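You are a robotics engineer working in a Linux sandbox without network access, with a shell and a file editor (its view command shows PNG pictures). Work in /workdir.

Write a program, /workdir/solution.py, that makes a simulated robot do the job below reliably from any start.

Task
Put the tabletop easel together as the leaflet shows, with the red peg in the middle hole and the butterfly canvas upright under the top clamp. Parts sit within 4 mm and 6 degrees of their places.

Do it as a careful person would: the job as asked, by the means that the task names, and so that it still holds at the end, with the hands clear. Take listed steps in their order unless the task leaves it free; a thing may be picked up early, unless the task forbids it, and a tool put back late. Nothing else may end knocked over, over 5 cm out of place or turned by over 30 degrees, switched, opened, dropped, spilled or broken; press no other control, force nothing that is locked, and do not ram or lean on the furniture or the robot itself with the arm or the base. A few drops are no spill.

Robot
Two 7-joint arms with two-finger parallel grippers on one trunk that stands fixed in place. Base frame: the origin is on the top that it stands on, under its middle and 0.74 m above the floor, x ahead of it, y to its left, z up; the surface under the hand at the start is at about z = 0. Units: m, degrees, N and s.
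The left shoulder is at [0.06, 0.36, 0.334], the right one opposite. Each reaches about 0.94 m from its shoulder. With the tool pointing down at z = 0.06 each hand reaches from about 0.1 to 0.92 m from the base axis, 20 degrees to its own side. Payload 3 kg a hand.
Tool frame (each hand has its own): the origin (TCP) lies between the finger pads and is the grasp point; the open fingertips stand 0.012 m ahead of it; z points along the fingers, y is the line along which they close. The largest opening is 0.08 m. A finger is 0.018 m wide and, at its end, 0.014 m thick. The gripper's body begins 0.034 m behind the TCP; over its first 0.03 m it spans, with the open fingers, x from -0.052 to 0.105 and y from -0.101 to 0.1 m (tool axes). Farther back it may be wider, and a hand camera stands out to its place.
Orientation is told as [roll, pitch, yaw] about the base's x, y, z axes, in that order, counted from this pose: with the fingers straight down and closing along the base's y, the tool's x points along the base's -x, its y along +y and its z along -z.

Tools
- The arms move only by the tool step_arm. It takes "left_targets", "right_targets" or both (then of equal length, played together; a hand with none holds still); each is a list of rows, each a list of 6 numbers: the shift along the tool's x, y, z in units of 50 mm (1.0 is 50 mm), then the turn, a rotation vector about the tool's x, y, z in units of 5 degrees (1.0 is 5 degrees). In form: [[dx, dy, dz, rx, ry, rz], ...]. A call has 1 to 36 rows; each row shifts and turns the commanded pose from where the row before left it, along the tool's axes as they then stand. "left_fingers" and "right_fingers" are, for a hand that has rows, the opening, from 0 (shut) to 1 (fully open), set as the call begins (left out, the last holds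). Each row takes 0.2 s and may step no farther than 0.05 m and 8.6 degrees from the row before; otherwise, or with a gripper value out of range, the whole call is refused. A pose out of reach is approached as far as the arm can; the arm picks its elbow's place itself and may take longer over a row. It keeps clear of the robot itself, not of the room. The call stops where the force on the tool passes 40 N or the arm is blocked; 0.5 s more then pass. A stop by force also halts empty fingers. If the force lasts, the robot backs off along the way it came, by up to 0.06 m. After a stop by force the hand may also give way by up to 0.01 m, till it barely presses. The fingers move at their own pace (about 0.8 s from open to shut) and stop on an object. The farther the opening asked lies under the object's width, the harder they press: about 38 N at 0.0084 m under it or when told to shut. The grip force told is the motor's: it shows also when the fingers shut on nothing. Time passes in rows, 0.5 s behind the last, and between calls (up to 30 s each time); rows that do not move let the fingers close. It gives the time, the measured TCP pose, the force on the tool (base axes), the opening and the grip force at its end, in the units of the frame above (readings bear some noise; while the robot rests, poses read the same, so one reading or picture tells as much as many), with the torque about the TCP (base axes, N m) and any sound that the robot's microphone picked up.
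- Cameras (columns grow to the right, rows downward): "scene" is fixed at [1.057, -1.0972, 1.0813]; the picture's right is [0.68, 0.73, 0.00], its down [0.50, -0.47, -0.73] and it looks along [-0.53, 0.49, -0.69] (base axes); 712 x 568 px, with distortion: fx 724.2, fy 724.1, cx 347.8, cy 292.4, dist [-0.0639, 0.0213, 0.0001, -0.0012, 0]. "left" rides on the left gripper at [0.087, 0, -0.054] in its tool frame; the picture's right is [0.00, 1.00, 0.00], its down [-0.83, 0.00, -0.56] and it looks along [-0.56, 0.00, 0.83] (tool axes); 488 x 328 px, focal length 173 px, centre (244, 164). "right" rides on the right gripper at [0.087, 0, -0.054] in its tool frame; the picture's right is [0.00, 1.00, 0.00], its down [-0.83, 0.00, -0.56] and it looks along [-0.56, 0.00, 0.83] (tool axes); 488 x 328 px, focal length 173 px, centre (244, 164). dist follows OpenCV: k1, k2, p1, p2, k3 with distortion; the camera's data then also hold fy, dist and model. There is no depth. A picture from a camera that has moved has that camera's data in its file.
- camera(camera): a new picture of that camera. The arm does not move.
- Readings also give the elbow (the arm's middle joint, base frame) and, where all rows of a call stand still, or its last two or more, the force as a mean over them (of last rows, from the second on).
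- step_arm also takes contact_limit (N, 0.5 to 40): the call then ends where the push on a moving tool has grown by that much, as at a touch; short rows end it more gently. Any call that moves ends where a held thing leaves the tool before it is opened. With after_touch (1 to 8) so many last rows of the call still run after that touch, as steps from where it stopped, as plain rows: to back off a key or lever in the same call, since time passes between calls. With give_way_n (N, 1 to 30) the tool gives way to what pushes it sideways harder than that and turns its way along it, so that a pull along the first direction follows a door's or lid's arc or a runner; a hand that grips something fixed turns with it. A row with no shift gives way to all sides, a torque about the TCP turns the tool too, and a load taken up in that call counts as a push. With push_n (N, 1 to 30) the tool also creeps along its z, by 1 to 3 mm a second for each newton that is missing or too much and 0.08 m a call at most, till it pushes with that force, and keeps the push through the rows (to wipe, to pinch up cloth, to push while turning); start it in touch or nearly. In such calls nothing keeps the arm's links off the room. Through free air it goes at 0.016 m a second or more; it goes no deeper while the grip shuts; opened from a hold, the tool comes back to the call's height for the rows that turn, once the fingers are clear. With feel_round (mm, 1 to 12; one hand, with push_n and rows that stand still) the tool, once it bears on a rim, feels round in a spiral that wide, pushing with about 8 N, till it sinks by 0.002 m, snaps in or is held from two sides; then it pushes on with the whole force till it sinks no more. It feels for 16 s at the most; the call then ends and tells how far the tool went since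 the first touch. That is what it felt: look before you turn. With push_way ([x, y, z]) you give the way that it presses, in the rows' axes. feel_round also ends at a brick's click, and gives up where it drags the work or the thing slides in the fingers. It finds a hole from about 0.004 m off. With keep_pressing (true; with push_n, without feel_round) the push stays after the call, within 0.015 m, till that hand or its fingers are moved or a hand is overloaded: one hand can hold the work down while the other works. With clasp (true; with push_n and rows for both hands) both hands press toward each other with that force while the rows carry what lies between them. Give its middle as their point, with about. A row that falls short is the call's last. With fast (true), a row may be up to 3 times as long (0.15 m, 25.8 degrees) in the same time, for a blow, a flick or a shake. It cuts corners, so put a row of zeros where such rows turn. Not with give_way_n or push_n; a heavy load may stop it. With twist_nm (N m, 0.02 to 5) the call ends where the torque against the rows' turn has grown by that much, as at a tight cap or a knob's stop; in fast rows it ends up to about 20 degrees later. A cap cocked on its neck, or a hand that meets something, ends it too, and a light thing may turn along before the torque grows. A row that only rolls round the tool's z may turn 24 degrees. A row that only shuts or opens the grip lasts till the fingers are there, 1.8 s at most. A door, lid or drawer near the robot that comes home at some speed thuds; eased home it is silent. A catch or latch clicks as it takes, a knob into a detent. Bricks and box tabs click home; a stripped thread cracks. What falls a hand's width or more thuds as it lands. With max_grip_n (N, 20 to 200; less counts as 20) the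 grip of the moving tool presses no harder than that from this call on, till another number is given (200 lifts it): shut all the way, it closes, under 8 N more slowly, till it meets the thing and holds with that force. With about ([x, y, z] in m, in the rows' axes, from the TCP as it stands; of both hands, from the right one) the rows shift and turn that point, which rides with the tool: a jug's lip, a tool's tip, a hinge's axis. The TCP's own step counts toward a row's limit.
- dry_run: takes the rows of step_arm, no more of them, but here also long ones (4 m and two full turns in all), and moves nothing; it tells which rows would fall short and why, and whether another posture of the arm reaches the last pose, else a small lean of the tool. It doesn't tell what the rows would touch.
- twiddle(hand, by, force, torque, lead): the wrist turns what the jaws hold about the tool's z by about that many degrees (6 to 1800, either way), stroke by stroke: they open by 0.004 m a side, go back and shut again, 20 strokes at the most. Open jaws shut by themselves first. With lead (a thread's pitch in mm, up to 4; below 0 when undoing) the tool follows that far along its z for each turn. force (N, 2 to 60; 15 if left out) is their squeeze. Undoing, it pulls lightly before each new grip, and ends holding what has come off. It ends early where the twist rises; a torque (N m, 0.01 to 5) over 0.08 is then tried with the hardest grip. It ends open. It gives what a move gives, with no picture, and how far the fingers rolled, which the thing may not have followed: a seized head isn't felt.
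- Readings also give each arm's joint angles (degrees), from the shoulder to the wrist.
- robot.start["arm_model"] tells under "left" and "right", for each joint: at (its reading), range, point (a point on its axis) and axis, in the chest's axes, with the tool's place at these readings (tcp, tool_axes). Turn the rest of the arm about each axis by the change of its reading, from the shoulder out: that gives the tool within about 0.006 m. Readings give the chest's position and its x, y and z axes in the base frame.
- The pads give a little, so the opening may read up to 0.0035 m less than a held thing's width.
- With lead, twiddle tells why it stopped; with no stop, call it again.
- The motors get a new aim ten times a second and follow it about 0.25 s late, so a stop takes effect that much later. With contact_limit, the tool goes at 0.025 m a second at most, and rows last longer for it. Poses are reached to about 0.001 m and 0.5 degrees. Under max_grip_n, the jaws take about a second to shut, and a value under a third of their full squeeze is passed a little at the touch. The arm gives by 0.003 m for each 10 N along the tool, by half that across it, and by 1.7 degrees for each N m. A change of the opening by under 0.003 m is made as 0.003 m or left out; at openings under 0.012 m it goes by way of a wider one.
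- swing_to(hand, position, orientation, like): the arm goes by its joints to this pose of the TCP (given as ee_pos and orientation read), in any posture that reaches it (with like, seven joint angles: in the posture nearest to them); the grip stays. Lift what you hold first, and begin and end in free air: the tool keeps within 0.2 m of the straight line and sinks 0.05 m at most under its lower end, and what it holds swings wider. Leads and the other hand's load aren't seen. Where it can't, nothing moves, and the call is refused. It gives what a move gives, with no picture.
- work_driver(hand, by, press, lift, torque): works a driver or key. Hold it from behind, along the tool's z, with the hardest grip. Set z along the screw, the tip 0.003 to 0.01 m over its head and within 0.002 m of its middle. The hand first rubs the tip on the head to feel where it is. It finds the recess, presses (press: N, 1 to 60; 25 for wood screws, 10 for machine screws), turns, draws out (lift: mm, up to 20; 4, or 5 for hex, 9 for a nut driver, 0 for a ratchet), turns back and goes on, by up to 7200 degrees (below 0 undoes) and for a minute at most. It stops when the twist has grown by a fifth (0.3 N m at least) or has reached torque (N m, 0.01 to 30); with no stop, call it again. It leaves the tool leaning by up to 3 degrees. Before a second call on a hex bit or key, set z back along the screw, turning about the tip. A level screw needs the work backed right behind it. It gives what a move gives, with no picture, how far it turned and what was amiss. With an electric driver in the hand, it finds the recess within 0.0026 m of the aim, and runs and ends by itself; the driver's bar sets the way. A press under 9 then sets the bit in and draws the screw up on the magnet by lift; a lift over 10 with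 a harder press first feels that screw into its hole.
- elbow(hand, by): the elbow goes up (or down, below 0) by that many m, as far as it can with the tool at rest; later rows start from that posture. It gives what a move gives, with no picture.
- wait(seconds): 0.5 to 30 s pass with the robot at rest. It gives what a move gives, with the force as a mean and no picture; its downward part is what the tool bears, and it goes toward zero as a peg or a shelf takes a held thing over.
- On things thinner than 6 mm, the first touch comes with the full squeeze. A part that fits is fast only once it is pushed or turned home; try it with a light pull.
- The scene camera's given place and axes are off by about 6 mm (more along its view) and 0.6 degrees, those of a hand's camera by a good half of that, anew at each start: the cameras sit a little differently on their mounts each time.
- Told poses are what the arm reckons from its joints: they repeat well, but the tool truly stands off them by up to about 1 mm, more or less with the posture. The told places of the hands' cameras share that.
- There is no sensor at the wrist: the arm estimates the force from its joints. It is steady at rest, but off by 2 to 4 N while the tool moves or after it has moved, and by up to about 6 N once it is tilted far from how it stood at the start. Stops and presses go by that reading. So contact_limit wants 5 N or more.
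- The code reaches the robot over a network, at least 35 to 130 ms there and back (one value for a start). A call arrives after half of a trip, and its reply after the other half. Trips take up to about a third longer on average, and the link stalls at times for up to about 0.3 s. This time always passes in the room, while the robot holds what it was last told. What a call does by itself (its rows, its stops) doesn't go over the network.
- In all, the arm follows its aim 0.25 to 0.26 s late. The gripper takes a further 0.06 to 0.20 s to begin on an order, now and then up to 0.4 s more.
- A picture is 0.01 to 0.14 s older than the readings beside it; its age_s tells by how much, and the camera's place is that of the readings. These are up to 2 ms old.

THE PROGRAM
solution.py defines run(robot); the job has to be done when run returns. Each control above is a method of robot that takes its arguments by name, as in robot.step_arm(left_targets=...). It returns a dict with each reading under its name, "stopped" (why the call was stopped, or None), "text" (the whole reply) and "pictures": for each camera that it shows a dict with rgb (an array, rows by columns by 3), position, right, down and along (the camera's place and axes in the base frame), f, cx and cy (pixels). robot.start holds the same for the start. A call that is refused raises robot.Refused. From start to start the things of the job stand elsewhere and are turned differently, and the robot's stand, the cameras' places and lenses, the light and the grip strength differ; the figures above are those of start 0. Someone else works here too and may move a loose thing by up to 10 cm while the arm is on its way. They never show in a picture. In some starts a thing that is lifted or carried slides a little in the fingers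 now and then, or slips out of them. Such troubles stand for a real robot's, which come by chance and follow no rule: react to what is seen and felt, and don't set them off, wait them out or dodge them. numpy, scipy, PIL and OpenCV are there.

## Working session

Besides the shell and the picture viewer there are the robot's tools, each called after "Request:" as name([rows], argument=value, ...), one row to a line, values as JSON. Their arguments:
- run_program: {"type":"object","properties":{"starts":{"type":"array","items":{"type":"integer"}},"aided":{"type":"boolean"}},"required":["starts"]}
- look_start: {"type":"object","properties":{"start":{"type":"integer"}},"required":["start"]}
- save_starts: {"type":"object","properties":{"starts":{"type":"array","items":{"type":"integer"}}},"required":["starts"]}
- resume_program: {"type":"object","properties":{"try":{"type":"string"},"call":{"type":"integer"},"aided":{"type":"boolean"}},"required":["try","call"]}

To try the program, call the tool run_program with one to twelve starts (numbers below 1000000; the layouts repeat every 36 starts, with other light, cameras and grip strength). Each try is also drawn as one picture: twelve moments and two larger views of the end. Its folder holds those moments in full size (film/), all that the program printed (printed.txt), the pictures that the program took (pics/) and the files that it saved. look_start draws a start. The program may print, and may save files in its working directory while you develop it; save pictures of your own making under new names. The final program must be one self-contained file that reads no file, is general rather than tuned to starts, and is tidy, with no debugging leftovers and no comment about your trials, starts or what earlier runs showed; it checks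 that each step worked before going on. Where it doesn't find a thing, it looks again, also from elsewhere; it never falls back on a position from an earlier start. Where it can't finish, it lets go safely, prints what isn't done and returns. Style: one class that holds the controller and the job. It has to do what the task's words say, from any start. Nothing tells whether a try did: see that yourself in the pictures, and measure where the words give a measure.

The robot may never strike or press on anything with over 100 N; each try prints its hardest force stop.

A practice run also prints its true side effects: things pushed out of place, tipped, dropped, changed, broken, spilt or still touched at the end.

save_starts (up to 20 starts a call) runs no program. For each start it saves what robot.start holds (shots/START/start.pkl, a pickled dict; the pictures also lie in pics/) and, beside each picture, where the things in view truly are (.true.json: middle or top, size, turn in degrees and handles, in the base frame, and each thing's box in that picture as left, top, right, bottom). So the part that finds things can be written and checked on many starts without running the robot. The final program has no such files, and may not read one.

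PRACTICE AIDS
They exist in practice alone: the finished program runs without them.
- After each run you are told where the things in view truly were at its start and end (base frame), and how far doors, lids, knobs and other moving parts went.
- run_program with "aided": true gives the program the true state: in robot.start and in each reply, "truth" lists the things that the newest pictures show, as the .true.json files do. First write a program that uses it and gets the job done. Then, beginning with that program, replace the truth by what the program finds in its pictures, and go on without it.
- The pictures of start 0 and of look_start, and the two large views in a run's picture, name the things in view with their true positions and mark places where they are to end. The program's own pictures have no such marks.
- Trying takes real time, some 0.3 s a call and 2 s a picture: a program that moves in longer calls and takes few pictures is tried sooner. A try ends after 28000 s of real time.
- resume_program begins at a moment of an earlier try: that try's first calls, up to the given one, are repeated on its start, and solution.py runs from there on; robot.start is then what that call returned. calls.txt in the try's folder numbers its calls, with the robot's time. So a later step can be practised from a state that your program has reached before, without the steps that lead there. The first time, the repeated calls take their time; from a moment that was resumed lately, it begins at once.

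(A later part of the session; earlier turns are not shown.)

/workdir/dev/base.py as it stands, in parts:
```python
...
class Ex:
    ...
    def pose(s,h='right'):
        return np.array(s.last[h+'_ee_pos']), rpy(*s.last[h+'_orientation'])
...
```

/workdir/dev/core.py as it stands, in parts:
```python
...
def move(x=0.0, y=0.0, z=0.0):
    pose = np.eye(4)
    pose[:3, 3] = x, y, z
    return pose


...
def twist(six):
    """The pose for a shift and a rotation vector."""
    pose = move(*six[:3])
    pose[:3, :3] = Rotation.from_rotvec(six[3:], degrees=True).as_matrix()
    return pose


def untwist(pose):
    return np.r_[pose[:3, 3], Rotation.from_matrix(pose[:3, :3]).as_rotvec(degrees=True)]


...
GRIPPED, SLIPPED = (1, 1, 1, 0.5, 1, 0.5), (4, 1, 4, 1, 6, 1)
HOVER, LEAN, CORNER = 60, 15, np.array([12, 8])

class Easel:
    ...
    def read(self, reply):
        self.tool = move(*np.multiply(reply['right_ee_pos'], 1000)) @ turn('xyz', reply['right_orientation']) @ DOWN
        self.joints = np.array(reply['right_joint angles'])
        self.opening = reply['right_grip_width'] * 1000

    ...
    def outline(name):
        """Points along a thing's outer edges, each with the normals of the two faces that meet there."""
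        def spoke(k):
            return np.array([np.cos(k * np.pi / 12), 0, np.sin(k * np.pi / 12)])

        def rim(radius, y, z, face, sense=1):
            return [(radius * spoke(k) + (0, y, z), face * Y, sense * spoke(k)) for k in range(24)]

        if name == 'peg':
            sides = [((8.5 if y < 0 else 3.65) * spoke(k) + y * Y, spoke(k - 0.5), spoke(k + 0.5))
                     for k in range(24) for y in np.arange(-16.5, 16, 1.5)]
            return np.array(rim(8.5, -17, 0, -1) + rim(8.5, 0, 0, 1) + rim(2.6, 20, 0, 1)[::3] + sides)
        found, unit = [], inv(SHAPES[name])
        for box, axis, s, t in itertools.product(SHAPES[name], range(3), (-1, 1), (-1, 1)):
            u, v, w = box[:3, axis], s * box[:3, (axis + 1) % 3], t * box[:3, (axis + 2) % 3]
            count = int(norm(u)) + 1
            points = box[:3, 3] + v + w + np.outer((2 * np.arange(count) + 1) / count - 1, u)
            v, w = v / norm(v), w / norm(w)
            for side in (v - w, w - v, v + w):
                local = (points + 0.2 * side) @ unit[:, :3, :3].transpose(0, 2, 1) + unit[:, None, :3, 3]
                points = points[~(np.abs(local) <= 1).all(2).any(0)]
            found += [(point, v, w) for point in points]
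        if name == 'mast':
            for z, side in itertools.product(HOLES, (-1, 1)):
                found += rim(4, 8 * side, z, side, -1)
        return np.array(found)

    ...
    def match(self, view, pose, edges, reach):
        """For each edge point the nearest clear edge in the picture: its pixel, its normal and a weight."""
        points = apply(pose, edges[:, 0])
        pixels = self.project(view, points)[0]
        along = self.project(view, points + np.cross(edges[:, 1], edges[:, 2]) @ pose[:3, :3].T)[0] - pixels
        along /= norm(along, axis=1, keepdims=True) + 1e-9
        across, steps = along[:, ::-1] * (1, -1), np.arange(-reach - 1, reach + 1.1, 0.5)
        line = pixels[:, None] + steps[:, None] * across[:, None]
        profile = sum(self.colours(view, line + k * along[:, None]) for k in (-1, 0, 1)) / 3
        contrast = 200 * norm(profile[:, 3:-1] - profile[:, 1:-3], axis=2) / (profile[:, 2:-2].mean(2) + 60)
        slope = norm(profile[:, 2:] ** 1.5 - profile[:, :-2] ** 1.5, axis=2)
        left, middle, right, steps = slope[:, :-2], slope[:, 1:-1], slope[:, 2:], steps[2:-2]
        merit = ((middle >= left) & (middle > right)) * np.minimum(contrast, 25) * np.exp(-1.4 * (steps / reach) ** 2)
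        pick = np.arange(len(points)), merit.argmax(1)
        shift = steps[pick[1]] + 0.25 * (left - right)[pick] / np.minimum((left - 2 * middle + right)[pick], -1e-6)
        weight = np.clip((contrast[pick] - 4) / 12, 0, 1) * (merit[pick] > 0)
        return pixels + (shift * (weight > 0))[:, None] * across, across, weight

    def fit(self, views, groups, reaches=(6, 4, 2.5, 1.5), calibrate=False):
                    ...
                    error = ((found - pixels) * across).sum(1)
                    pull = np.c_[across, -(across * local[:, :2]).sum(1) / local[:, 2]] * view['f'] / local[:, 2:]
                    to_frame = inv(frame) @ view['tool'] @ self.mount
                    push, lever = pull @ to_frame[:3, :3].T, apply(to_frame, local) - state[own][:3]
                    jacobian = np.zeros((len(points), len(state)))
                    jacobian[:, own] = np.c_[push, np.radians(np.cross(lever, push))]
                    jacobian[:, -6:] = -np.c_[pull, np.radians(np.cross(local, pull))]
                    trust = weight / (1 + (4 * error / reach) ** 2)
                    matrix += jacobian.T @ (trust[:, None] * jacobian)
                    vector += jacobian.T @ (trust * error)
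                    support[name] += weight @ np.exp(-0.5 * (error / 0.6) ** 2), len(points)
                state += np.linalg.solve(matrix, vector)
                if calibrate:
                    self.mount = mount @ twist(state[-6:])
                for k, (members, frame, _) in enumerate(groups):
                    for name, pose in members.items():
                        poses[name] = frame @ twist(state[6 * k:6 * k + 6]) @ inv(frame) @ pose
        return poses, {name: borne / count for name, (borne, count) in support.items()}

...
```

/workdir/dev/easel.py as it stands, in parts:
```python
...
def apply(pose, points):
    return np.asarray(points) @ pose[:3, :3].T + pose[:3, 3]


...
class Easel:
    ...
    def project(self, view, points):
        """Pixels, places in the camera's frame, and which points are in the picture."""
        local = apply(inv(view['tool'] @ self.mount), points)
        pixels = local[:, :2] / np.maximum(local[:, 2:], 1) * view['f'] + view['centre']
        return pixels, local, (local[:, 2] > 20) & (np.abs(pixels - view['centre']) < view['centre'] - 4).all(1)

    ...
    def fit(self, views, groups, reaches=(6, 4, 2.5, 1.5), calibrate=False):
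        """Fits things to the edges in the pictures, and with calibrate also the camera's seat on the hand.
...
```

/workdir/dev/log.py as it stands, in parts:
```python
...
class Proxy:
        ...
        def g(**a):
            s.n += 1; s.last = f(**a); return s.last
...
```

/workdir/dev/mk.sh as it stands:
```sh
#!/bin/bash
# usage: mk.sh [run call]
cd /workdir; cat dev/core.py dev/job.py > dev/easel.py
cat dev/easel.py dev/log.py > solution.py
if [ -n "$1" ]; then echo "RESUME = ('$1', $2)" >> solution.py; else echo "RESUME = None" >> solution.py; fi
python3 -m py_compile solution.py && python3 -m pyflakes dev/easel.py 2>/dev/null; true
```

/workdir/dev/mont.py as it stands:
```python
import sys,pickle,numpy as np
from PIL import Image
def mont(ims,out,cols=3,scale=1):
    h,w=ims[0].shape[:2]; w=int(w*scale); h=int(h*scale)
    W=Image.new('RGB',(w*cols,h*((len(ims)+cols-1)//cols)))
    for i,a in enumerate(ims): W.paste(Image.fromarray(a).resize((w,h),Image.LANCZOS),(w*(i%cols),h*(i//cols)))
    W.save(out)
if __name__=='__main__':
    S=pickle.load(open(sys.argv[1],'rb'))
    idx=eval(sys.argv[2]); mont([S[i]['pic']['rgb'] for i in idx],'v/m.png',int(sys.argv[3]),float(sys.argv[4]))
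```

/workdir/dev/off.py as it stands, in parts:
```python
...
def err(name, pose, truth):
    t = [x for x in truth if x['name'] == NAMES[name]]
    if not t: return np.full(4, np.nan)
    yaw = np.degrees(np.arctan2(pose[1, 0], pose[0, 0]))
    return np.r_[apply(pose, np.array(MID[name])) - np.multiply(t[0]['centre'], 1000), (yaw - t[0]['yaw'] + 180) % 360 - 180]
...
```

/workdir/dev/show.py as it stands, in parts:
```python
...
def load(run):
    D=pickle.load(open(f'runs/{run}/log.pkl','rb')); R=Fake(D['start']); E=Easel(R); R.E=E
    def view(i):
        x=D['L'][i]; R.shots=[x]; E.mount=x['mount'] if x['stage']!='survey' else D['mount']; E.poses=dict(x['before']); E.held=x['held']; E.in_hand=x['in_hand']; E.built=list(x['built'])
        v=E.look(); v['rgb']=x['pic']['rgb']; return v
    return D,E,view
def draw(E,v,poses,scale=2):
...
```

```bash
cd /workdir; for s in 40 42 43; do echo == $s; grep "peg\|measure_load" runs/015_start$s/notes.txt | grep -v "slide\|BEGIN\|PROBE load" | sed -n '5,36p' | cut -c1-150; done
```

```text
== 40
[76 take peg] fit v [16] peg 0.57 [-0.8  0.6  0.4  0.  -0.  -2.7]
[78 take peg] fit v [17] peg 0.66 [ 3.3  0.   1.3  0.  -0.   1.4]
[78 take peg] fit v [16, 17] peg 0.64 [-0.2  0.6  0.9  0.  -0.  -2.4]
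[80 take peg] fit v [18] peg 0.73 [ 5.1  0.3  0.9  0.  -0.   1. ]
[80 take peg] TROUBLE the peg is not where it was
[91 take peg] grip [   0.  -18.    8. -116.  116.   21.] 17 39 [  27.   18.   15.  136.   14.   42. -148.]
[99 take peg] fit v [22] peg 0.58 [ 1.3  0.9  0.4  0.  -0.   3.7]
[99 take peg] fit v [22] peg 0.58 [ 1.3  0.9  0.4  0.  -0.   3.7]
[101 take peg] fit v [23] peg 0.69 [ 2.3  0.1  1.1  0.  -0.   2.1]
[101 take peg] fit v [22, 23] peg 0.66 [ 2.3  1.   1.1  0.  -0.   4.9]
[103 take peg] fit v [24] peg 0.74 [ 4.3  0.5  0.5  0.  -0.   0.2]
[103 take peg] TROUBLE the peg is not where it was
[114 take peg] grip [   0.  -18.    8. -116.  116.   21.] 17 39 [  20.   19.   22.  136.    7.   43. -148.]
[122 take peg] fit v [28] peg 0.53 [ 1.3  1.5  0.6 -0.  -0.  -0.2]
[122 take peg] fit v [28] peg 0.53 [ 1.3  1.5  0.6 -0.  -0.  -0.2]
[124 take peg] fit v [29] peg 0.66 [ 2.7  0.4  1.3 -0.  -0.  -0.4]
[124 take peg] fit v [28, 29] peg 0.63 [ 2.2  1.4  1.3  0.  -0.   0.3]
[126 take peg] fit v [30] peg 0.64 [ 0.1  0.6  0.1 -0.  -0.  -0.1]
[126 take peg] fit v [28, 29, 30] peg 0.63 [ 2.1  1.9  1.3  0.  -0.  -0.5]
[135 measure_load] PROBE slid [ 0.5 -0.8  0.7  0.   0.4 -0. ]
[135 put peg] fit v [31] foot 0.66 mast 0.84 [ 2.1  1.1 -0.1 -0.   0.1 -0.4]
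[135 put peg] fit v [31] mast 0.91 [ 0.3 -0.   0.2 -0.6  0.2  0.5]
[137 put peg] PROBE tip [-0.  -5.  -0.4]
[139 put peg] fit v [32] foot 0.25 mast 0.30 [ 0.7 -3.9  2.9  2.5 -0.6 -2.6]
[139 put peg] PROBE tip [ 0.2 11.5 -2.1]
[140 put peg] TROUBLE the peg did not go into its place
[144 measure_load] PROBE slid [-0.9 -0.4  0.1  0.1  8.9 -0. ]
[144 put peg] fit v [34] foot 0.44 mast 0.58 [-1.4 -1.7  0.9 -0.1 -0.1  0.5]
[144 put peg] fit v [34] mast 0.83 [-0.5  0.7  1.8 -1.7  0.9 -0.3]
[146 put peg] PROBE tip [ 1.1 -4.  -0.8]
[148 put peg] fit v [35] foot 0.29 mast 0.16 [ 2.  -1.2  3.9 -2.7 -0.4  0.2]
[148 put peg] PROBE tip [ 2.7  9.7 -3.1]
== 42
[71 take peg] fit v [16] peg 0.51 [-0.3  0.3  0.7  0.  -0.  -1.8]
[73 take peg] fit v [17] peg 0.57 [ 0.8  0.1  0.7 -0.  -0.  -1. ]
[73 take peg] fit v [16, 17] peg 0.57 [ 0.7  0.3  1.4 -0.  -0.  -2.2]
[75 take peg] fit v [18] peg 0.65 [ 3.7 -1.4  0.8 -0.  -0.   4.6]
[75 take peg] TROUBLE the peg is not where it was
[85 take peg] grip [   0.  -18.    8. -116.  116.   21.] 17 39 [  21.   17.   12.  138.   13.   42. -153.]
[92 take peg] fit v [22] peg 0.51 [-0.3  1.1  0.3 -0.  -0.   0.1]
[92 take peg] fit v [22] peg 0.51 [-0.3  1.1  0.3 -0.  -0.   0.1]
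[94 take peg] fit v [23] peg 0.50 [-0.1  0.2  0.9 -0.  -0.  -1.1]
[94 take peg] fit v [22, 23] peg 0.54 [ 1.   0.9  1.6 -0.  -0.  -0. ]
[96 take peg] fit v [24] peg 0.60 [ 3.3 -1.   0.5 -0.  -0.   0.4]
[96 take peg] fit v [22, 23, 24] peg 0.52 [ 1.   0.5  1.7 -0.  -0.  -0.8]
[105 measure_load] PROBE slid [-2.3 -0.3  0.8  0.  12.3  0. ]
[105 put peg] fit v [25] foot 0.61 mast 0.69 [ 0.7 -1.2 -0.3 -0.2 -0.3 -0.3]
[105 put peg] fit v [25] mast 0.85 [-0.   0.2  0.5 -1.2  0.5  0. ]
[107 put peg] PROBE tip [ 0.3 -4.3 -0.1]
[108 put peg] STOP row 9 : the force on the tool changed by as much as  [-1.0, 1.7, -0.8] w 16.3 20.8 at [ 371. -690.  127.] t 152.0
[109 put peg] fit v [26] foot 0.36 mast 0.26 [-0.6  1.2  2.7  0.6 -0.5  0.9]
[109 put peg] PROBE tip [ 2.6  5.3 -0. ]
[110 put peg] TROUBLE the peg did not go into its place
[114 measure_load] PROBE slid [-0.1  0.1  0.2  0.   0.3  0. ]
[114 put peg] fit v [28] foot 0.35 mast 0.45 [-1.5  1.4  0.6 -0.1 -0.2  1.4]
[114 put peg] TROUBLE the easel is not where it was
[117 measure_load] PROBE slid [-0.2  0.   0.1  0.   0.2  0. ]
[117 put peg] fit v [30] foot 0.35 mast 0.45 [-1.6  1.5  0.4 -0.1 -0.3  1.4]
[117 put peg] TROUBLE the easel is not where it was
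[120 measure_load] PROBE slid [-0.8  0.   0.5 -0.   0.3 -0.1]
[120 put peg] fit v [32] foot 0.35 mast 0.44 [-1.3  1.4  0.5 -0.1 -0.2  1.4]
[120 put peg] TROUBLE the easel is not where it was
[123 measure_load] PROBE slid [-0.4  0.   0.3 -0.1  0.1 -0.1]
[123 put peg] fit v [34] foot 0.35 mast 0.42 [-1.6  1.4  0.3 -0.1 -0.3  1.3]
[123 put peg] fit v [34] mast 0.58 [-0.4  0.3  2.1 -1.   0.3 -1.4]
== 43
[73 take peg] fit v [16] peg 0.43 [-2.2 -0.1  0.7 -0.   0.  -7.3]
[75 take peg] fit v [17] peg 0.51 [-0.8  0.2 -0.1  0.   0.  -0.8]
[75 take peg] fit v [16, 17] peg 0.50 [-2.5 -0.   0.8 -0.   0.  -7.9]
[77 take peg] fit v [18] peg 0.58 [ 0.1 -0.1  1.1 -0.  -0.   1. ]
[77 take peg] fit v [16, 17, 18] peg 0.46 [-1.7 -0.   1.5 -0.   0.  -5.5]
[78 take peg] TROUBLE the fingers did not close on the peg
[88 take peg] grip [   0.  -18.    8. -116.  116.   21.] 17 39 [  17.   17.   11.  137.    9.   44. -158.]
[95 take peg] fit v [22] peg 0.60 [-1.4  0.7  0.2 -0.  -0.  -1.8]
[95 take peg] fit v [22] peg 0.60 [-1.4  0.7  0.2 -0.  -0.  -1.8]
[97 take peg] fit v [23] peg 0.56 [ 1.   0.2  0.9 -0.  -0.  -0.7]
[97 take peg] fit v [22, 23] peg 0.62 [ 0.6  0.7  1.5 -0.  -0.  -2. ]
[99 take peg] fit v [24] peg 0.59 [-2.1 -0.4 -0.1 -0.  -0.  -0.3]
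[99 take peg] fit v [22, 23, 24] peg 0.63 [ 0.7  0.5  1.7 -0.  -0.  -2.4]
[108 measure_load] PROBE slid [-0.8 -0.3  0.3  0.1 10.4  0.1]
[108 put peg] fit v [25] foot 0.69 mast 0.83 [ 1.3  0.9 -0.8 -0.1 -0.3 -0.4]
[108 put peg] fit v [25] mast 0.91 [ 0.3 -0.2 -0.5 -0.6  0.1  0.4]
[110 put peg] PROBE tip [ 0.4 -4.3  0.3]
[111 put peg] STOP row 8 : the force on the tool changed by as much as  [-0.1, 1.5, -1.6] w 16.3 25.4 at [ 400. -689.  126.] t 153.6
[112 put peg] fit v [26] foot 0.35 mast 0.41 [-1.   1.1  3.  -0.2 -0.3  0.6]
[112 put peg] PROBE tip [ 2.5  2.9 -0.1]
[113 put peg] TROUBLE the peg did not go into its place
[117 measure_load] PROBE slid [-0.   0.1  0.   0.   0.1  0. ]
[117 put peg] fit v [28] foot 0.37 mast 0.62 [-2.2  1.2 -0.  -0.1 -0.3  0.1]
[117 put peg] fit v [28] mast 0.73 [-0.1  0.4  0.7 -1.4  0.4 -0. ]
[119 put peg] PROBE tip [-0.8 -3.9 -0.3]
[121 put peg] fit v [29] foot 0.24 mast 0.11 [ 1.5 -6.7  0.7  2.4  0.3 -2.1]
[121 put peg] PROBE tip [-2.6 14.1 -1.6]
[122 put peg] TROUBLE the peg did not go into its place
[126 measure_load] PROBE slid [-0.  -0.   0.1  0.   0.1  0. ]
[126 put peg] fit v [31] foot 0.36 mast 0.67 [-1.8  3.  -0.1 -0.  -0.  -1.5]
[126 put peg] fit v [31] mast 0.75 [-0.4  0.3  1.7 -0.9  0.4 -0.4]
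[128 put peg] PROBE tip [ 0.4 -3.8 -0.6]
```

```bash
cd /workdir; cat > dev/t5.py <<'EOF'
from show import *
ims=[[],[]]
for run,i in eval(sys.argv[1]):
    D,E,view=load(run); n=sys.argv[2]
    v=view(i); x=D['L'][i]; T=x.get('after',{}).get(n); T=T if T is not None else x['tool']@x['in_hand']
    c=E.project(v,apply(T,[(0,-5,0)]))[0][0].astype(int); v['rgb']=np.uint8(255*(v['rgb']/255)**.7)
    for k,P in enumerate(({},{n:T})):
        ims[k].append(draw(E,v,P,5)[(c[1]-30)*5:(c[1]+30)*5,(c[0]-25)*5:(c[0]+25)*5])
mont(ims[0]+ims[1],'v/m.png',len(ims[0]),1)
EOF
python3 dev/t5.py "[('015_start40',16),('015_start40',18),('015_start42',24),('015_start42',25),('015_start43',24),('015_start43',25)]" peg
```

```text
(no output)
```

View /workdir/v/m.png

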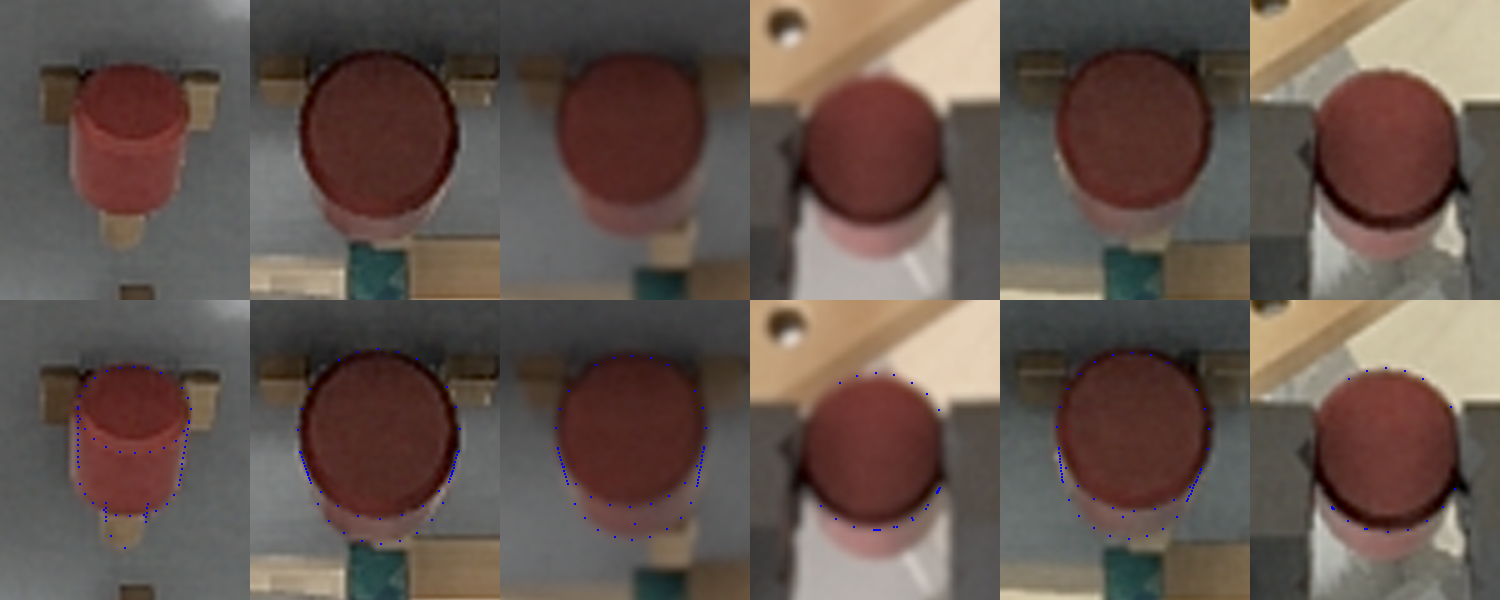

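```bash
cd /workdir; cat > dev/t6.py <<'EOF'
from show import *
ims=[]
for run,ids in (('015_start40',(12,13)),('012_start38',(22,23))):
    D,E,view=load(run)
    vs=[view(i) for i in ids]; T=D['L'][ids[0]]['before']['peg']
    P,s=E.fit(vs,[({'peg':T},T,(5,5,2,.2,.2,5))]); T=P['peg']; print(s,T[:3,3])
    for v in vs:
        eye=apply(inv(T),(v['tool']@E.mount)[:3,3]); print(eye)
        u=np.cross(Y,eye); u/=norm(u)
        k=14; g=np.stack(np.meshgrid(np.arange(-24,26,1/k),np.arange(-13,13,1/k)),-1)
        pts=g[...,:1]*Y+g[...,1:]*u
        px=E.project(v,apply(T,pts.reshape(-1,3)))[0].reshape(*g.shape).astype(np.float32)
        im=cv2.remap(np.uint8(255*(v['rgb']/255)**.8),px,None,cv2.INTER_CUBIC)
        for y in (-18,0,20): im[::6,(y+24)*k]=(0,0,255)
        for r in (-8.5,-3.65,3.65,8.5): im[int((r+13)*k),::6]=(0,0,255)
        ims.append(im)
mont(ims,'v/m.png',2,1)
EOF
python3 dev/t6.py
```

```text
{'peg': np.float64(0.6653147442333551)} [356.3 -37.6  16.6]
[ -2.4  68.2 131.4]
[ -2.2  68.5 105.6]
{'peg': np.float64(0.6980207771424655)} [392.7 -95.6  16.9]
[ -3.6  61.6 163.2]
[ -2.4  63.2 128. ]
```

View /workdir/v/m.png

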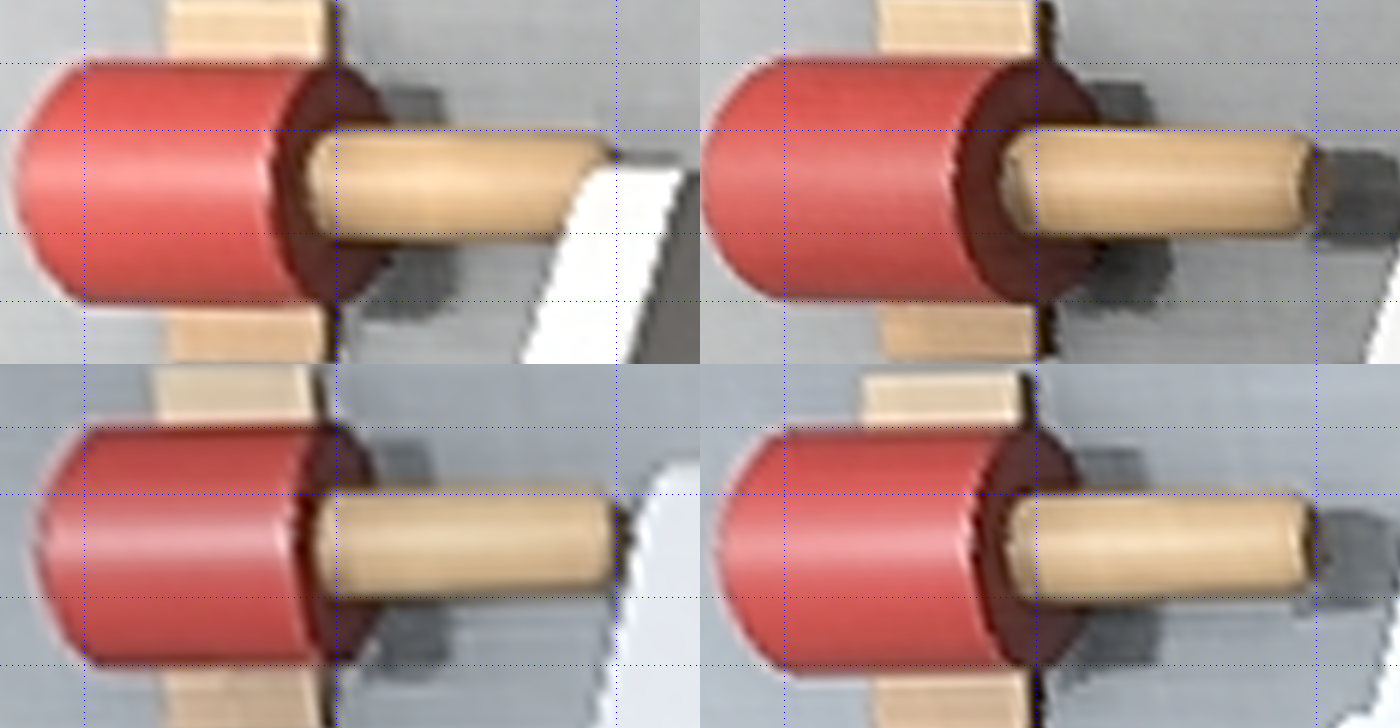

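```bash
cd /workdir; grep "^\[7[6-9] " runs/015_start43/notes.txt | cut -c1-160; python3 -c "
import pickle
D=pickle.load(open('runs/015_start43/log.pkl','rb'))
for i in (18,19): print(D['L'][i]['opening'],[t for t in D['L'][i]['truth'] if 'peg' in t['name']])"
python3 - <<'EOF'
s=open('dev/core.py').read()
def rep(a,b,n=1):
    global s
    assert s.count(a)>=1,a
    s=s.replace(a,b) if n==0 else s.replace(a,b,n)
rep("rim(8.5, -17, 0, -1)","rim(8.5, -17.5, 0, -1)")
rep("3.65","3.75")
rep('''"""For each edge point the nearest clear edge in the picture: its pixel, its normal and a weight."""''',
    '''"""For each edge point the nearest clear edge in the picture: its pixel, its outward normal and a weight."""''')
rep("""        across, steps = along[:, ::-1] * (1, -1), np.arange(-reach - 1, reach + 1.1, 0.5)
""","""        across, steps = along[:, ::-1] * (1, -1), np.arange(-reach - 1, reach + 1.1, 0.5)
        outward = self.project(view, points + (edges[:, 1] + edges[:, 2]) @ pose[:3, :3].T)[0] - pixels
        across *= np.where((across * outward).sum(1, keepdims=True) < 0, -1, 1)
""")
rep("""                    matrix += jacobian.T @ (trust[:, None] * jacobian)
                    vector += jacobian.T @ (trust * error)
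""","""                    # Blur makes a thing look a little fatter or thinner; that must not count as distance.
                    swell = trust @ jacobian / (trust.sum() + SWELL)
                    matrix += jacobian.T @ (trust[:, None] * (jacobian - swell))
                    vector += (jacobian - swell).T @ (trust * error)
""")
rep("HOVER, LEAN,","SWELL = 1\nHOVER, LEAN,")
open('dev/core.py','w').write(s)
EOF
dev/mk.sh; cat > dev/t7.py <<'EOF'
from show import *
np.set_printoptions(precision=1)
sets=[('012_start38',),('012_start39',),('015_start40',),('015_start41',),('015_start42',),('015_start43',)]
for SW in (1e9,1):
  easel.SWELL=SW; print('swell',SW)
  for (run,) in sets:
    D,E,view=load(run); L=D['L']
    ids=[i for i,x in enumerate(L) if x['stage']=='take peg'][-3:]
    vs=[view(i) for i in ids]; T=L[ids[0]]['before']['peg'].copy(); T[2,3]=14.8; E.poses['peg']=T
    out=[]
    for sub in (vs[:1],vs[:2],vs):
        P,s=E.fit(sub,[({'peg':T},move(*T[:3,3]),(10,10,1.5,.2,.2,8))]); out.append(untwist(inv(T)@P['peg'])[[0,1,2,5]])
    i=[i for i,x in enumerate(L) if x['held']=='peg'][0]; v=view(i)
    H=inv(vs[-1]['tool'])@P['peg']; H=twist((0,-apply(H,(0,-12,0))[1],0,0,0,0))@H
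    Q,q=E.fit([v],[({'peg':v['tool']@H},v['tool'],(1,1,1,.2,.2,.2))])
    print(run[-2:],round(s['peg'],2),*out,'held',round(q['peg'],2),untwist(inv(v['tool']@H)@Q['peg']), 'truth',err('peg',P['peg'],L[ids[0]]['truth']))
EOF
python3 dev/t7.py
```

```text
[76 take peg] slide err [ 0.4  0.1  0.6  0.1 -0.1 -0.2] F [-2.0, 0.5, -1.2] w 37.7 q [  19   26   10  136   13   35 -157] 
[77 take peg] fit v [18] peg 0.58 [ 0.1 -0.1  1.1 -0.  -0.   1. ]
[77 take peg] fit v [16, 17, 18] peg 0.46 [-1.7 -0.   1.5 -0.   0.  -5.5]
[78 take peg] TROUBLE the fingers did not close on the peg
[78 start] PROBE entry
37.699999999999996 [{'name': 'ledge peg', 'centre': [0.412, -0.131, 0.015], 'size': [0.017, 0.017, 0.038], 'yaw': 88.0, 'tilt': 90, 'foot_top_z': [0.006, 0.023]}]
27.599999999999998 [{'name': 'ledge peg', 'centre': [0.412, -0.132, 0.015], 'size': [0.017, 0.017, 0.038], 'yaw': 88.0, 'tilt': 90, 'foot_top_z': [0.006, 0.023]}]
swell 1000000000.0
38 0.5 [0.1 2.8 0.8 1.6] [1.2 2.4 1.6 0.8] [-0.   3.6  0.2  0.9] held 0.4 [ 0.2  0.2  0.8  0.  -0.   0. ] truth [-0.8  0.2 -0.  -1.3]
39 0.61 [0.2 0.9 1.  3. ] [0.2 0.7 1.3 2.2] [0.4 0.3 1.7 0.7] held 0.54 [ 0.3 -0.4 -0.1 -0.  -0.   0. ] truth [ 1.1  0.9  1.5 -0.8]
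40 0.63 [ 1.8 -1.4  0.7 -0.9] [ 1.3 -2.1  1.3 -0.1] [ 1.8 -1.8  1.1 -0.5] held 0.43 [ 0.3 -0.2 -0.9 -0.  -0.   0. ] truth [0.9 1.8 0.9 0.3]
41 0.62 [0.5 0.1 1.  0.3] [ 0.8 -0.7  1.6 -0.6] [ 0.9 -0.7  1.8 -1. ] held 0.63 [ 0.3 -0.3  0.2 -0.  -0.  -0. ] truth [-0.1  1.   1.6 -1.3]
42 0.52 [0.9 0.4 0.3 0.8] [ 1.  -1.1  1.8 -0.3] [ 0.7 -0.7  1.5 -0.7] held 0.62 [ 0.2 -0.   0.1 -0.  -0.  -0. ] truth [ 1.2  0.9  1.3 -0.3]
43 0.62 [ 0.4 -0.1  1.2 -2.8] [ 0.9 -0.4  1.4 -1.8] [ 0.9 -0.6  1.5 -2.3] held 0.59 [ 0.1 -0.3  0.2 -0.  -0.   0. ] truth [ 0.9  0.4  1.3 -1.4]
swell 1
38 0.49 [0.  3.6 0.2 1.7] [1.2 3.2 1.1 0.5] [0.2 2.6 1.  1.1] held 0.49 [ 0.7  0.3  0.9  0.  -0.  -0. ] truth [ 0.2  0.3  0.8 -1. ]
39 0.61 [0.2 2.  0.  3.1] [0.2 1.4 0.9 2.7] [0.4 0.5 1.6 0.8] held 0.48 [ 0.4 -0.1 -0.2 -0.  -0.   0. ] truth [ 0.8  1.   1.4 -0.8]
40 0.63 [ 1.7 -0.4 -0.1 -0.7] [ 1.5 -1.2  0.7 -0.6] [ 1.8 -1.7  1.  -0.6] held 0.41 [ 0.2 -0.2 -0.8 -0.  -0.   0. ] truth [0.7 1.8 0.8 0.2]
41 0.62 [0.5 1.2 0.2 0.3] [ 0.7  0.6  0.7 -0.2] [ 0.9 -0.8  1.8 -0.8] held 0.6 [ 0.4 -0.1  0.  -0.  -0.  -0. ] truth [-0.   0.9  1.6 -1.1]
42 0.52 [ 1.   0.8 -0.   0.7] [ 1.  -0.3  1.3 -0.2] [ 0.7 -0.5  1.4 -0.6] held 0.62 [ 0.2  0.   0.1 -0.  -0.  -0. ] truth [ 1.   1.   1.2 -0.2]
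43 0.61 [ 0.6  1.3  0.1 -2.4] [ 0.9  1.   0.5 -1.8] [ 0.9 -0.3  1.4 -2.1] held 0.58 [ 0.2 -0.   0.1 -0.  -0.   0. ] truth [ 0.7  0.5  1.2 -1.3]
```

```bash
cd /workdir; python3 dev/show.py 015_start43 "[18,19,24,25]" 4 3.2 "(184,304,185,290)"; grep -n "peg" runs/015_start43/notes.txt | sed -n 1,6p | cut -c1-200; sed -n 76,80p runs/015_start43/calls.txt
```

```text
59:[67 take peg] BEGIN
60:[67 take peg] grip [   0.  -18.    8. -116.  116.   21.] 17 39 [  17.   17.   11.  137.    8.   44. -159.]
61:[73 take peg] fit v [16] peg 0.43 [-2.2 -0.1  0.7 -0.   0.  -7.3]
62:[73 take peg] fit v [16] peg 0.43 [-2.2 -0.1  0.7 -0.   0.  -7.3]
63:[74 take peg] slide err [-0.1  0.2  0.1  0.1 -0.1 -0.2] F [1.2, 0.3, -2.9] w 37.7 q [  19   22   10  137   13   38 -157] 
64:[75 take peg] fit v [17] peg 0.51 [-0.8  0.2 -0.1  0.   0.  -0.8]
76 106.4 s step_arm
77 106.5 s camera
78 107.6 s step_arm
79 107.7 s camera
80 108.6 s step_arm
```

View /workdir/v/m.png

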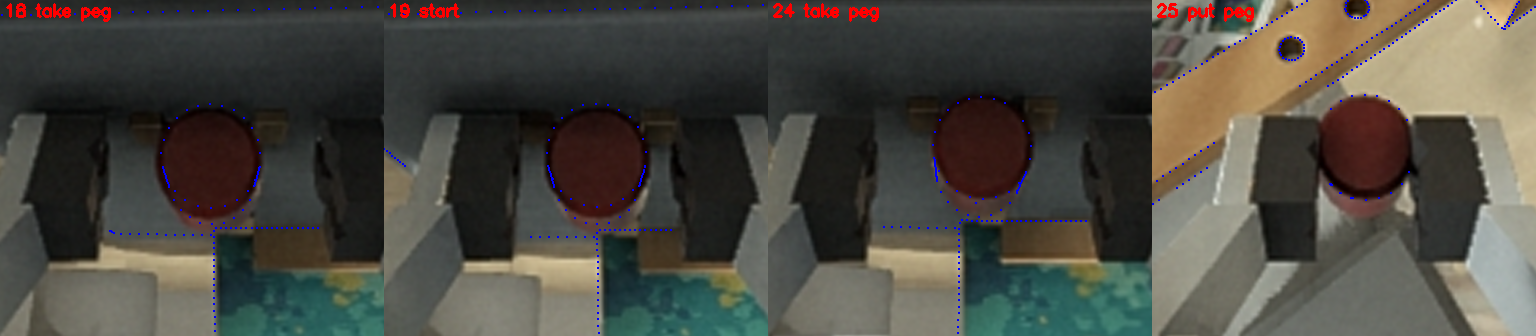

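```bash
cd /workdir; cat > dev/t8.py <<'EOF'
import pickle,sys,numpy as np,re
for run in sys.argv[1:]:
    D=pickle.load(open(f'runs/{run}/log.pkl','rb')); N=open(f'runs/{run}/notes.txt').read().split('\n'); prev=None; print(run)
    for i,x in enumerate(D['L']):
        if x['stage']=='put peg':
            t={a['name']:a for a in x['truth']}['easel foot']; c=np.r_[np.multiply(t['centre'],1000),t['yaw'],t['tilt']]
            n=[l for l in N if l.startswith(f"[{x['call']} ") and ('tip' in l or 'slid ' in l or 'fit' in l and 'foot' in l)]
            before=[l for l in N if l.startswith(f"[{x['call']-2} ") and 'tip' in l]
            print('  ',i,(c-prev).round().astype(int) if prev is not None else '',*[re.sub(r'\s+',' ',re.sub(r'^\[.*?\] (PROBE|fit v \[\d+\])','',l)) for l in before+n]); prev=c
EOF
python3 dev/t8.py 015_start40 015_start41 | cut -c1-200
```

```text
015_start40
   31   slid [ 0.5 -0.8 0.7 0. 0.4 -0. ]  foot 0.66 mast 0.84 [ 2.1 1.1 -0.1 -0. 0.1 -0.4]
   32 [ 1 -6 10  0  7]  tip [-0. -5. -0.4]  foot 0.25 mast 0.30 [ 0.7 -3.9 2.9 2.5 -0.6 -2.6]  tip [ 0.2 11.5 -2.1]
   34 [  0   1 -10   0  -7]  slid [-0.9 -0.4 0.1 0.1 8.9 -0. ]  foot 0.44 mast 0.58 [-1.4 -1.7 0.9 -0.1 -0.1 0.5]
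   35 [ 0 -4  8  0  5]  tip [ 1.1 -4. -0.8]  foot 0.29 mast 0.16 [ 2. -1.2 3.9 -2.7 -0.4 0.2]  tip [ 2.7 9.7 -3.1]
   37 [ 1  0 -8  0 -5]  slid [-0.1 0. 0.3 -0. 0.2 0. ]  foot 0.36 mast 0.69 [-0.4 3.4 -0.3 -0. -0.2 0.2]
   38 [ 1 -4  9  0  6]  tip [-0.8 -4.2 0.7]  foot 0.25 mast 0.18 [ 0.4 -2.6 2.7 0.8 -0.6 -1.9]  tip [ 0.8 10.9 -1. ]
   40 [ 3 -1 -9 -2 -6]  slid [-2. 0. 1.5 0. 0.5 0. ]  foot 0.31 mast 0.68 [-2.8 3.9 -0.1 -0.1 -0.1 -1.7]
   41 [ 0 -3  6  0  4]  tip [-0.3 -4.2 -1.8]  foot 0.36 mast 0.34 [ 2.5 2.9 3.7 -2.8 -0.3 1.5]  tip [-0.7 6. -4.9]
   42 [ 1 -3  6  0  4]  tip [-0.7 6. -4.9]  foot 0.19 mast 0.22 [ 1.6 -3.6 5.1 -1.2 -0.8 -1.4]  tip [ 0.4 21.8 -5.9]
   44 [  5   0 -12  -3  -8]  slid [ 0.6 -0.1 1.2 0. 0.4 -0. ]  foot 0.29 mast 0.67 [-4.3 4.5 -0.1 -0. -0.1 -2.7]
   45 [0 0 2 0 1]  tip [ 1.2 -4. -0. ]  foot 0.30 mast 0.42 [ 1. 2.8 0.7 0.9 -0. -0.4]  tip [ 1.3 5.1 -1.7]
015_start41
   23   slid [-0.6 -0.1 0. 0. 10. 0. ]  foot 0.62 mast 0.77 [ 0.2 0.9 -0. -0. -0.2 0.1]
   24 [ 2 -8  0  1  0]  tip [ 0.4 -3.6 -0.3]  foot 0.30 mast 0.23 [-0.3 -0.8 2.6 0.8 -0.8 -0.1]  tip [ 3. 4.2 -0.8]
   26 [0 0 0 0 0]  slid [-0.1 -0. 0.2 0. 0.1 0. ]  foot 0.35 mast 0.57 [-1.2 1.7 -0.6 -0.1 -0.3 0.6]
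   27 [ 1 -3  8  0  5]  tip [ 0.3 -4.2 -0.2]  foot 0.23 mast 0.18 [ 2.1 -5.3 1.7 1.9 0.2 -1.6]  tip [-0.7 13.7 -2.9]
   29 [ 5 -3 -8 -4 -5]  slid [ 0.2 -0. -0.2 0. -0.6 0. ]  foot 0.26 mast 0.51 [-4.2 3.1 0.2 -0. -0.1 -2. ]
   31 [0 0 0 0 0]  slid [-0.1 0. 0.2 -0. 0.3 0. ]  foot 0.26 mast 0.48 [-4.2 3. 0.2 -0. -0.1 -2.2]
   33 [0 0 0 0 0]  slid [-0.1 0. 0. 0. 0.1 0. ]  foot 0.27 mast 0.49 [-4.2 3.2 0.3 -0. -0.1 -2.1]
   35 [0 0 0 0 0]  slid [-0.1 0. 0. 0. 0.1 0. ]  foot 0.27 mast 0.51 [-4.2 3.2 0.2 -0. -0.1 -1.9]
   37 [0 0 0 0 0]  slid [-0.1 -0. 0. 0. 0.1 0. ]  foot 0.27 mast 0.51 [-4.2 3.1 0.2 -0. -0.1 -1.9]
```

```bash
cd /workdir; for s in 40 41 42 43; do grep "PROBE load\|PROBE slid \|put mast\] PROBE\|misplace" runs/015_start$s/notes.txt | head -9 | cut -c1-110; done; python3 dev/show.py 015_start40 "[31]" 1 7 "(165,375,125,265)"
```

```text
[35 measure_load] PROBE load [0.74, 0.66, 0.6, 0.57, 0.59, 0.67, 0.66, 0.35]
[35 measure_load] PROBE slid [-0.4 -1.3 -0.1 -0.   0.3 -0. ]
[60 measure_load] PROBE load [0.81, 0.73, 0.59, 0.73, 0.74, 0.64, 0.71, 0.47]
[60 measure_load] PROBE slid [-0.1 -1.3 -0.2 -0.   0.1 -0. ]
[62 put mast] PROBE depth 2.1
[66 put mast] PROBE lower 6 [-0.7  0.2  6.4] False
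[67 put mast] PROBE lower -6 [-0.5  0.4  1.6] True
[70 check mast] PROBE misplacement 0.44
[135 measure_load] PROBE load [0.61, 0.42, 0.34, 0.5, 0.51, 0.23, 0.25, 0.23]
[44 measure_load] PROBE load [0.63, 0.55, 0.31, 0.57, 0.33, 0.28, 0.39, 0.18]
[44 measure_load] PROBE slid [ 0.3 -0.1 -0.3 -0.1  0.1  0.1]
[65 measure_load] PROBE load [0.8, 0.72, 0.64, 0.7, 0.72, 0.65, 0.63, 0.44]
[65 measure_load] PROBE slid [-0.5 -0.1  0.1 -0.1 -0.1  0.1]
[67 put mast] PROBE depth 0.9
[71 put mast] PROBE lower 6 [-0.9 -0.6  5.7] False
[72 put mast] PROBE lower -6 [-0.9 -0.5  2.4] True
[75 check mast] PROBE misplacement 0.45
[94 measure_load] PROBE load [0.7, 0.69, 0.33, 0.61, 0.77, 0.65, 0.31, 0.67]
[32 measure_load] PROBE load [0.54, 0.46, 0.27, 0.49, 0.26, 0.49, 0.45, 0.22]
[32 measure_load] PROBE slid [-0.  -0.4 -0.4  0.   0.   0.2]
[55 measure_load] PROBE load [0.79, 0.71, 0.61, 0.73, 0.71, 0.62, 0.71, 0.36]
[55 measure_load] PROBE slid [-0.  -0.5 -0.1  0.1 -0.1 -0. ]
[57 put mast] PROBE depth 3.7
[61 put mast] PROBE lower 6 [-0.1  1.   4.9] False
[62 put mast] PROBE lower -6 [ 0.1  2.1 -1. ] True
[65 check mast] PROBE misplacement 0.30
[105 measure_load] PROBE load [0.7, 0.62, 0.43, 0.4, 0.75, 0.6, 0.2, 0.62]
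[34 measure_load] PROBE load [0.62, 0.54, 0.28, 0.57, 0.32, 0.33, 0.5, 0.18]
[34 measure_load] PROBE slid [-0.1 -0.1 -0.5  0.  -0.   0.1]
[57 measure_load] PROBE load [0.89, 0.81, 0.81, 0.81, 0.81, 0.71, 0.75, 0.46]
[57 measure_load] PROBE slid [-0.5 -0.1 -0.5  0.   0.3 -0. ]
[59 put mast] PROBE depth 0.6
[63 put mast] PROBE lower 6 [-1.9 -0.7  4.9] False
[64 put mast] PROBE lower -6 [-1.8 -0.1  2.4] True
[67 check mast] PROBE misplacement 0.66
[108 measure_load] PROBE load [0.64, 0.71, 0.36, 0.65, 0.76, 0.42, 0.27, 0.7]
```

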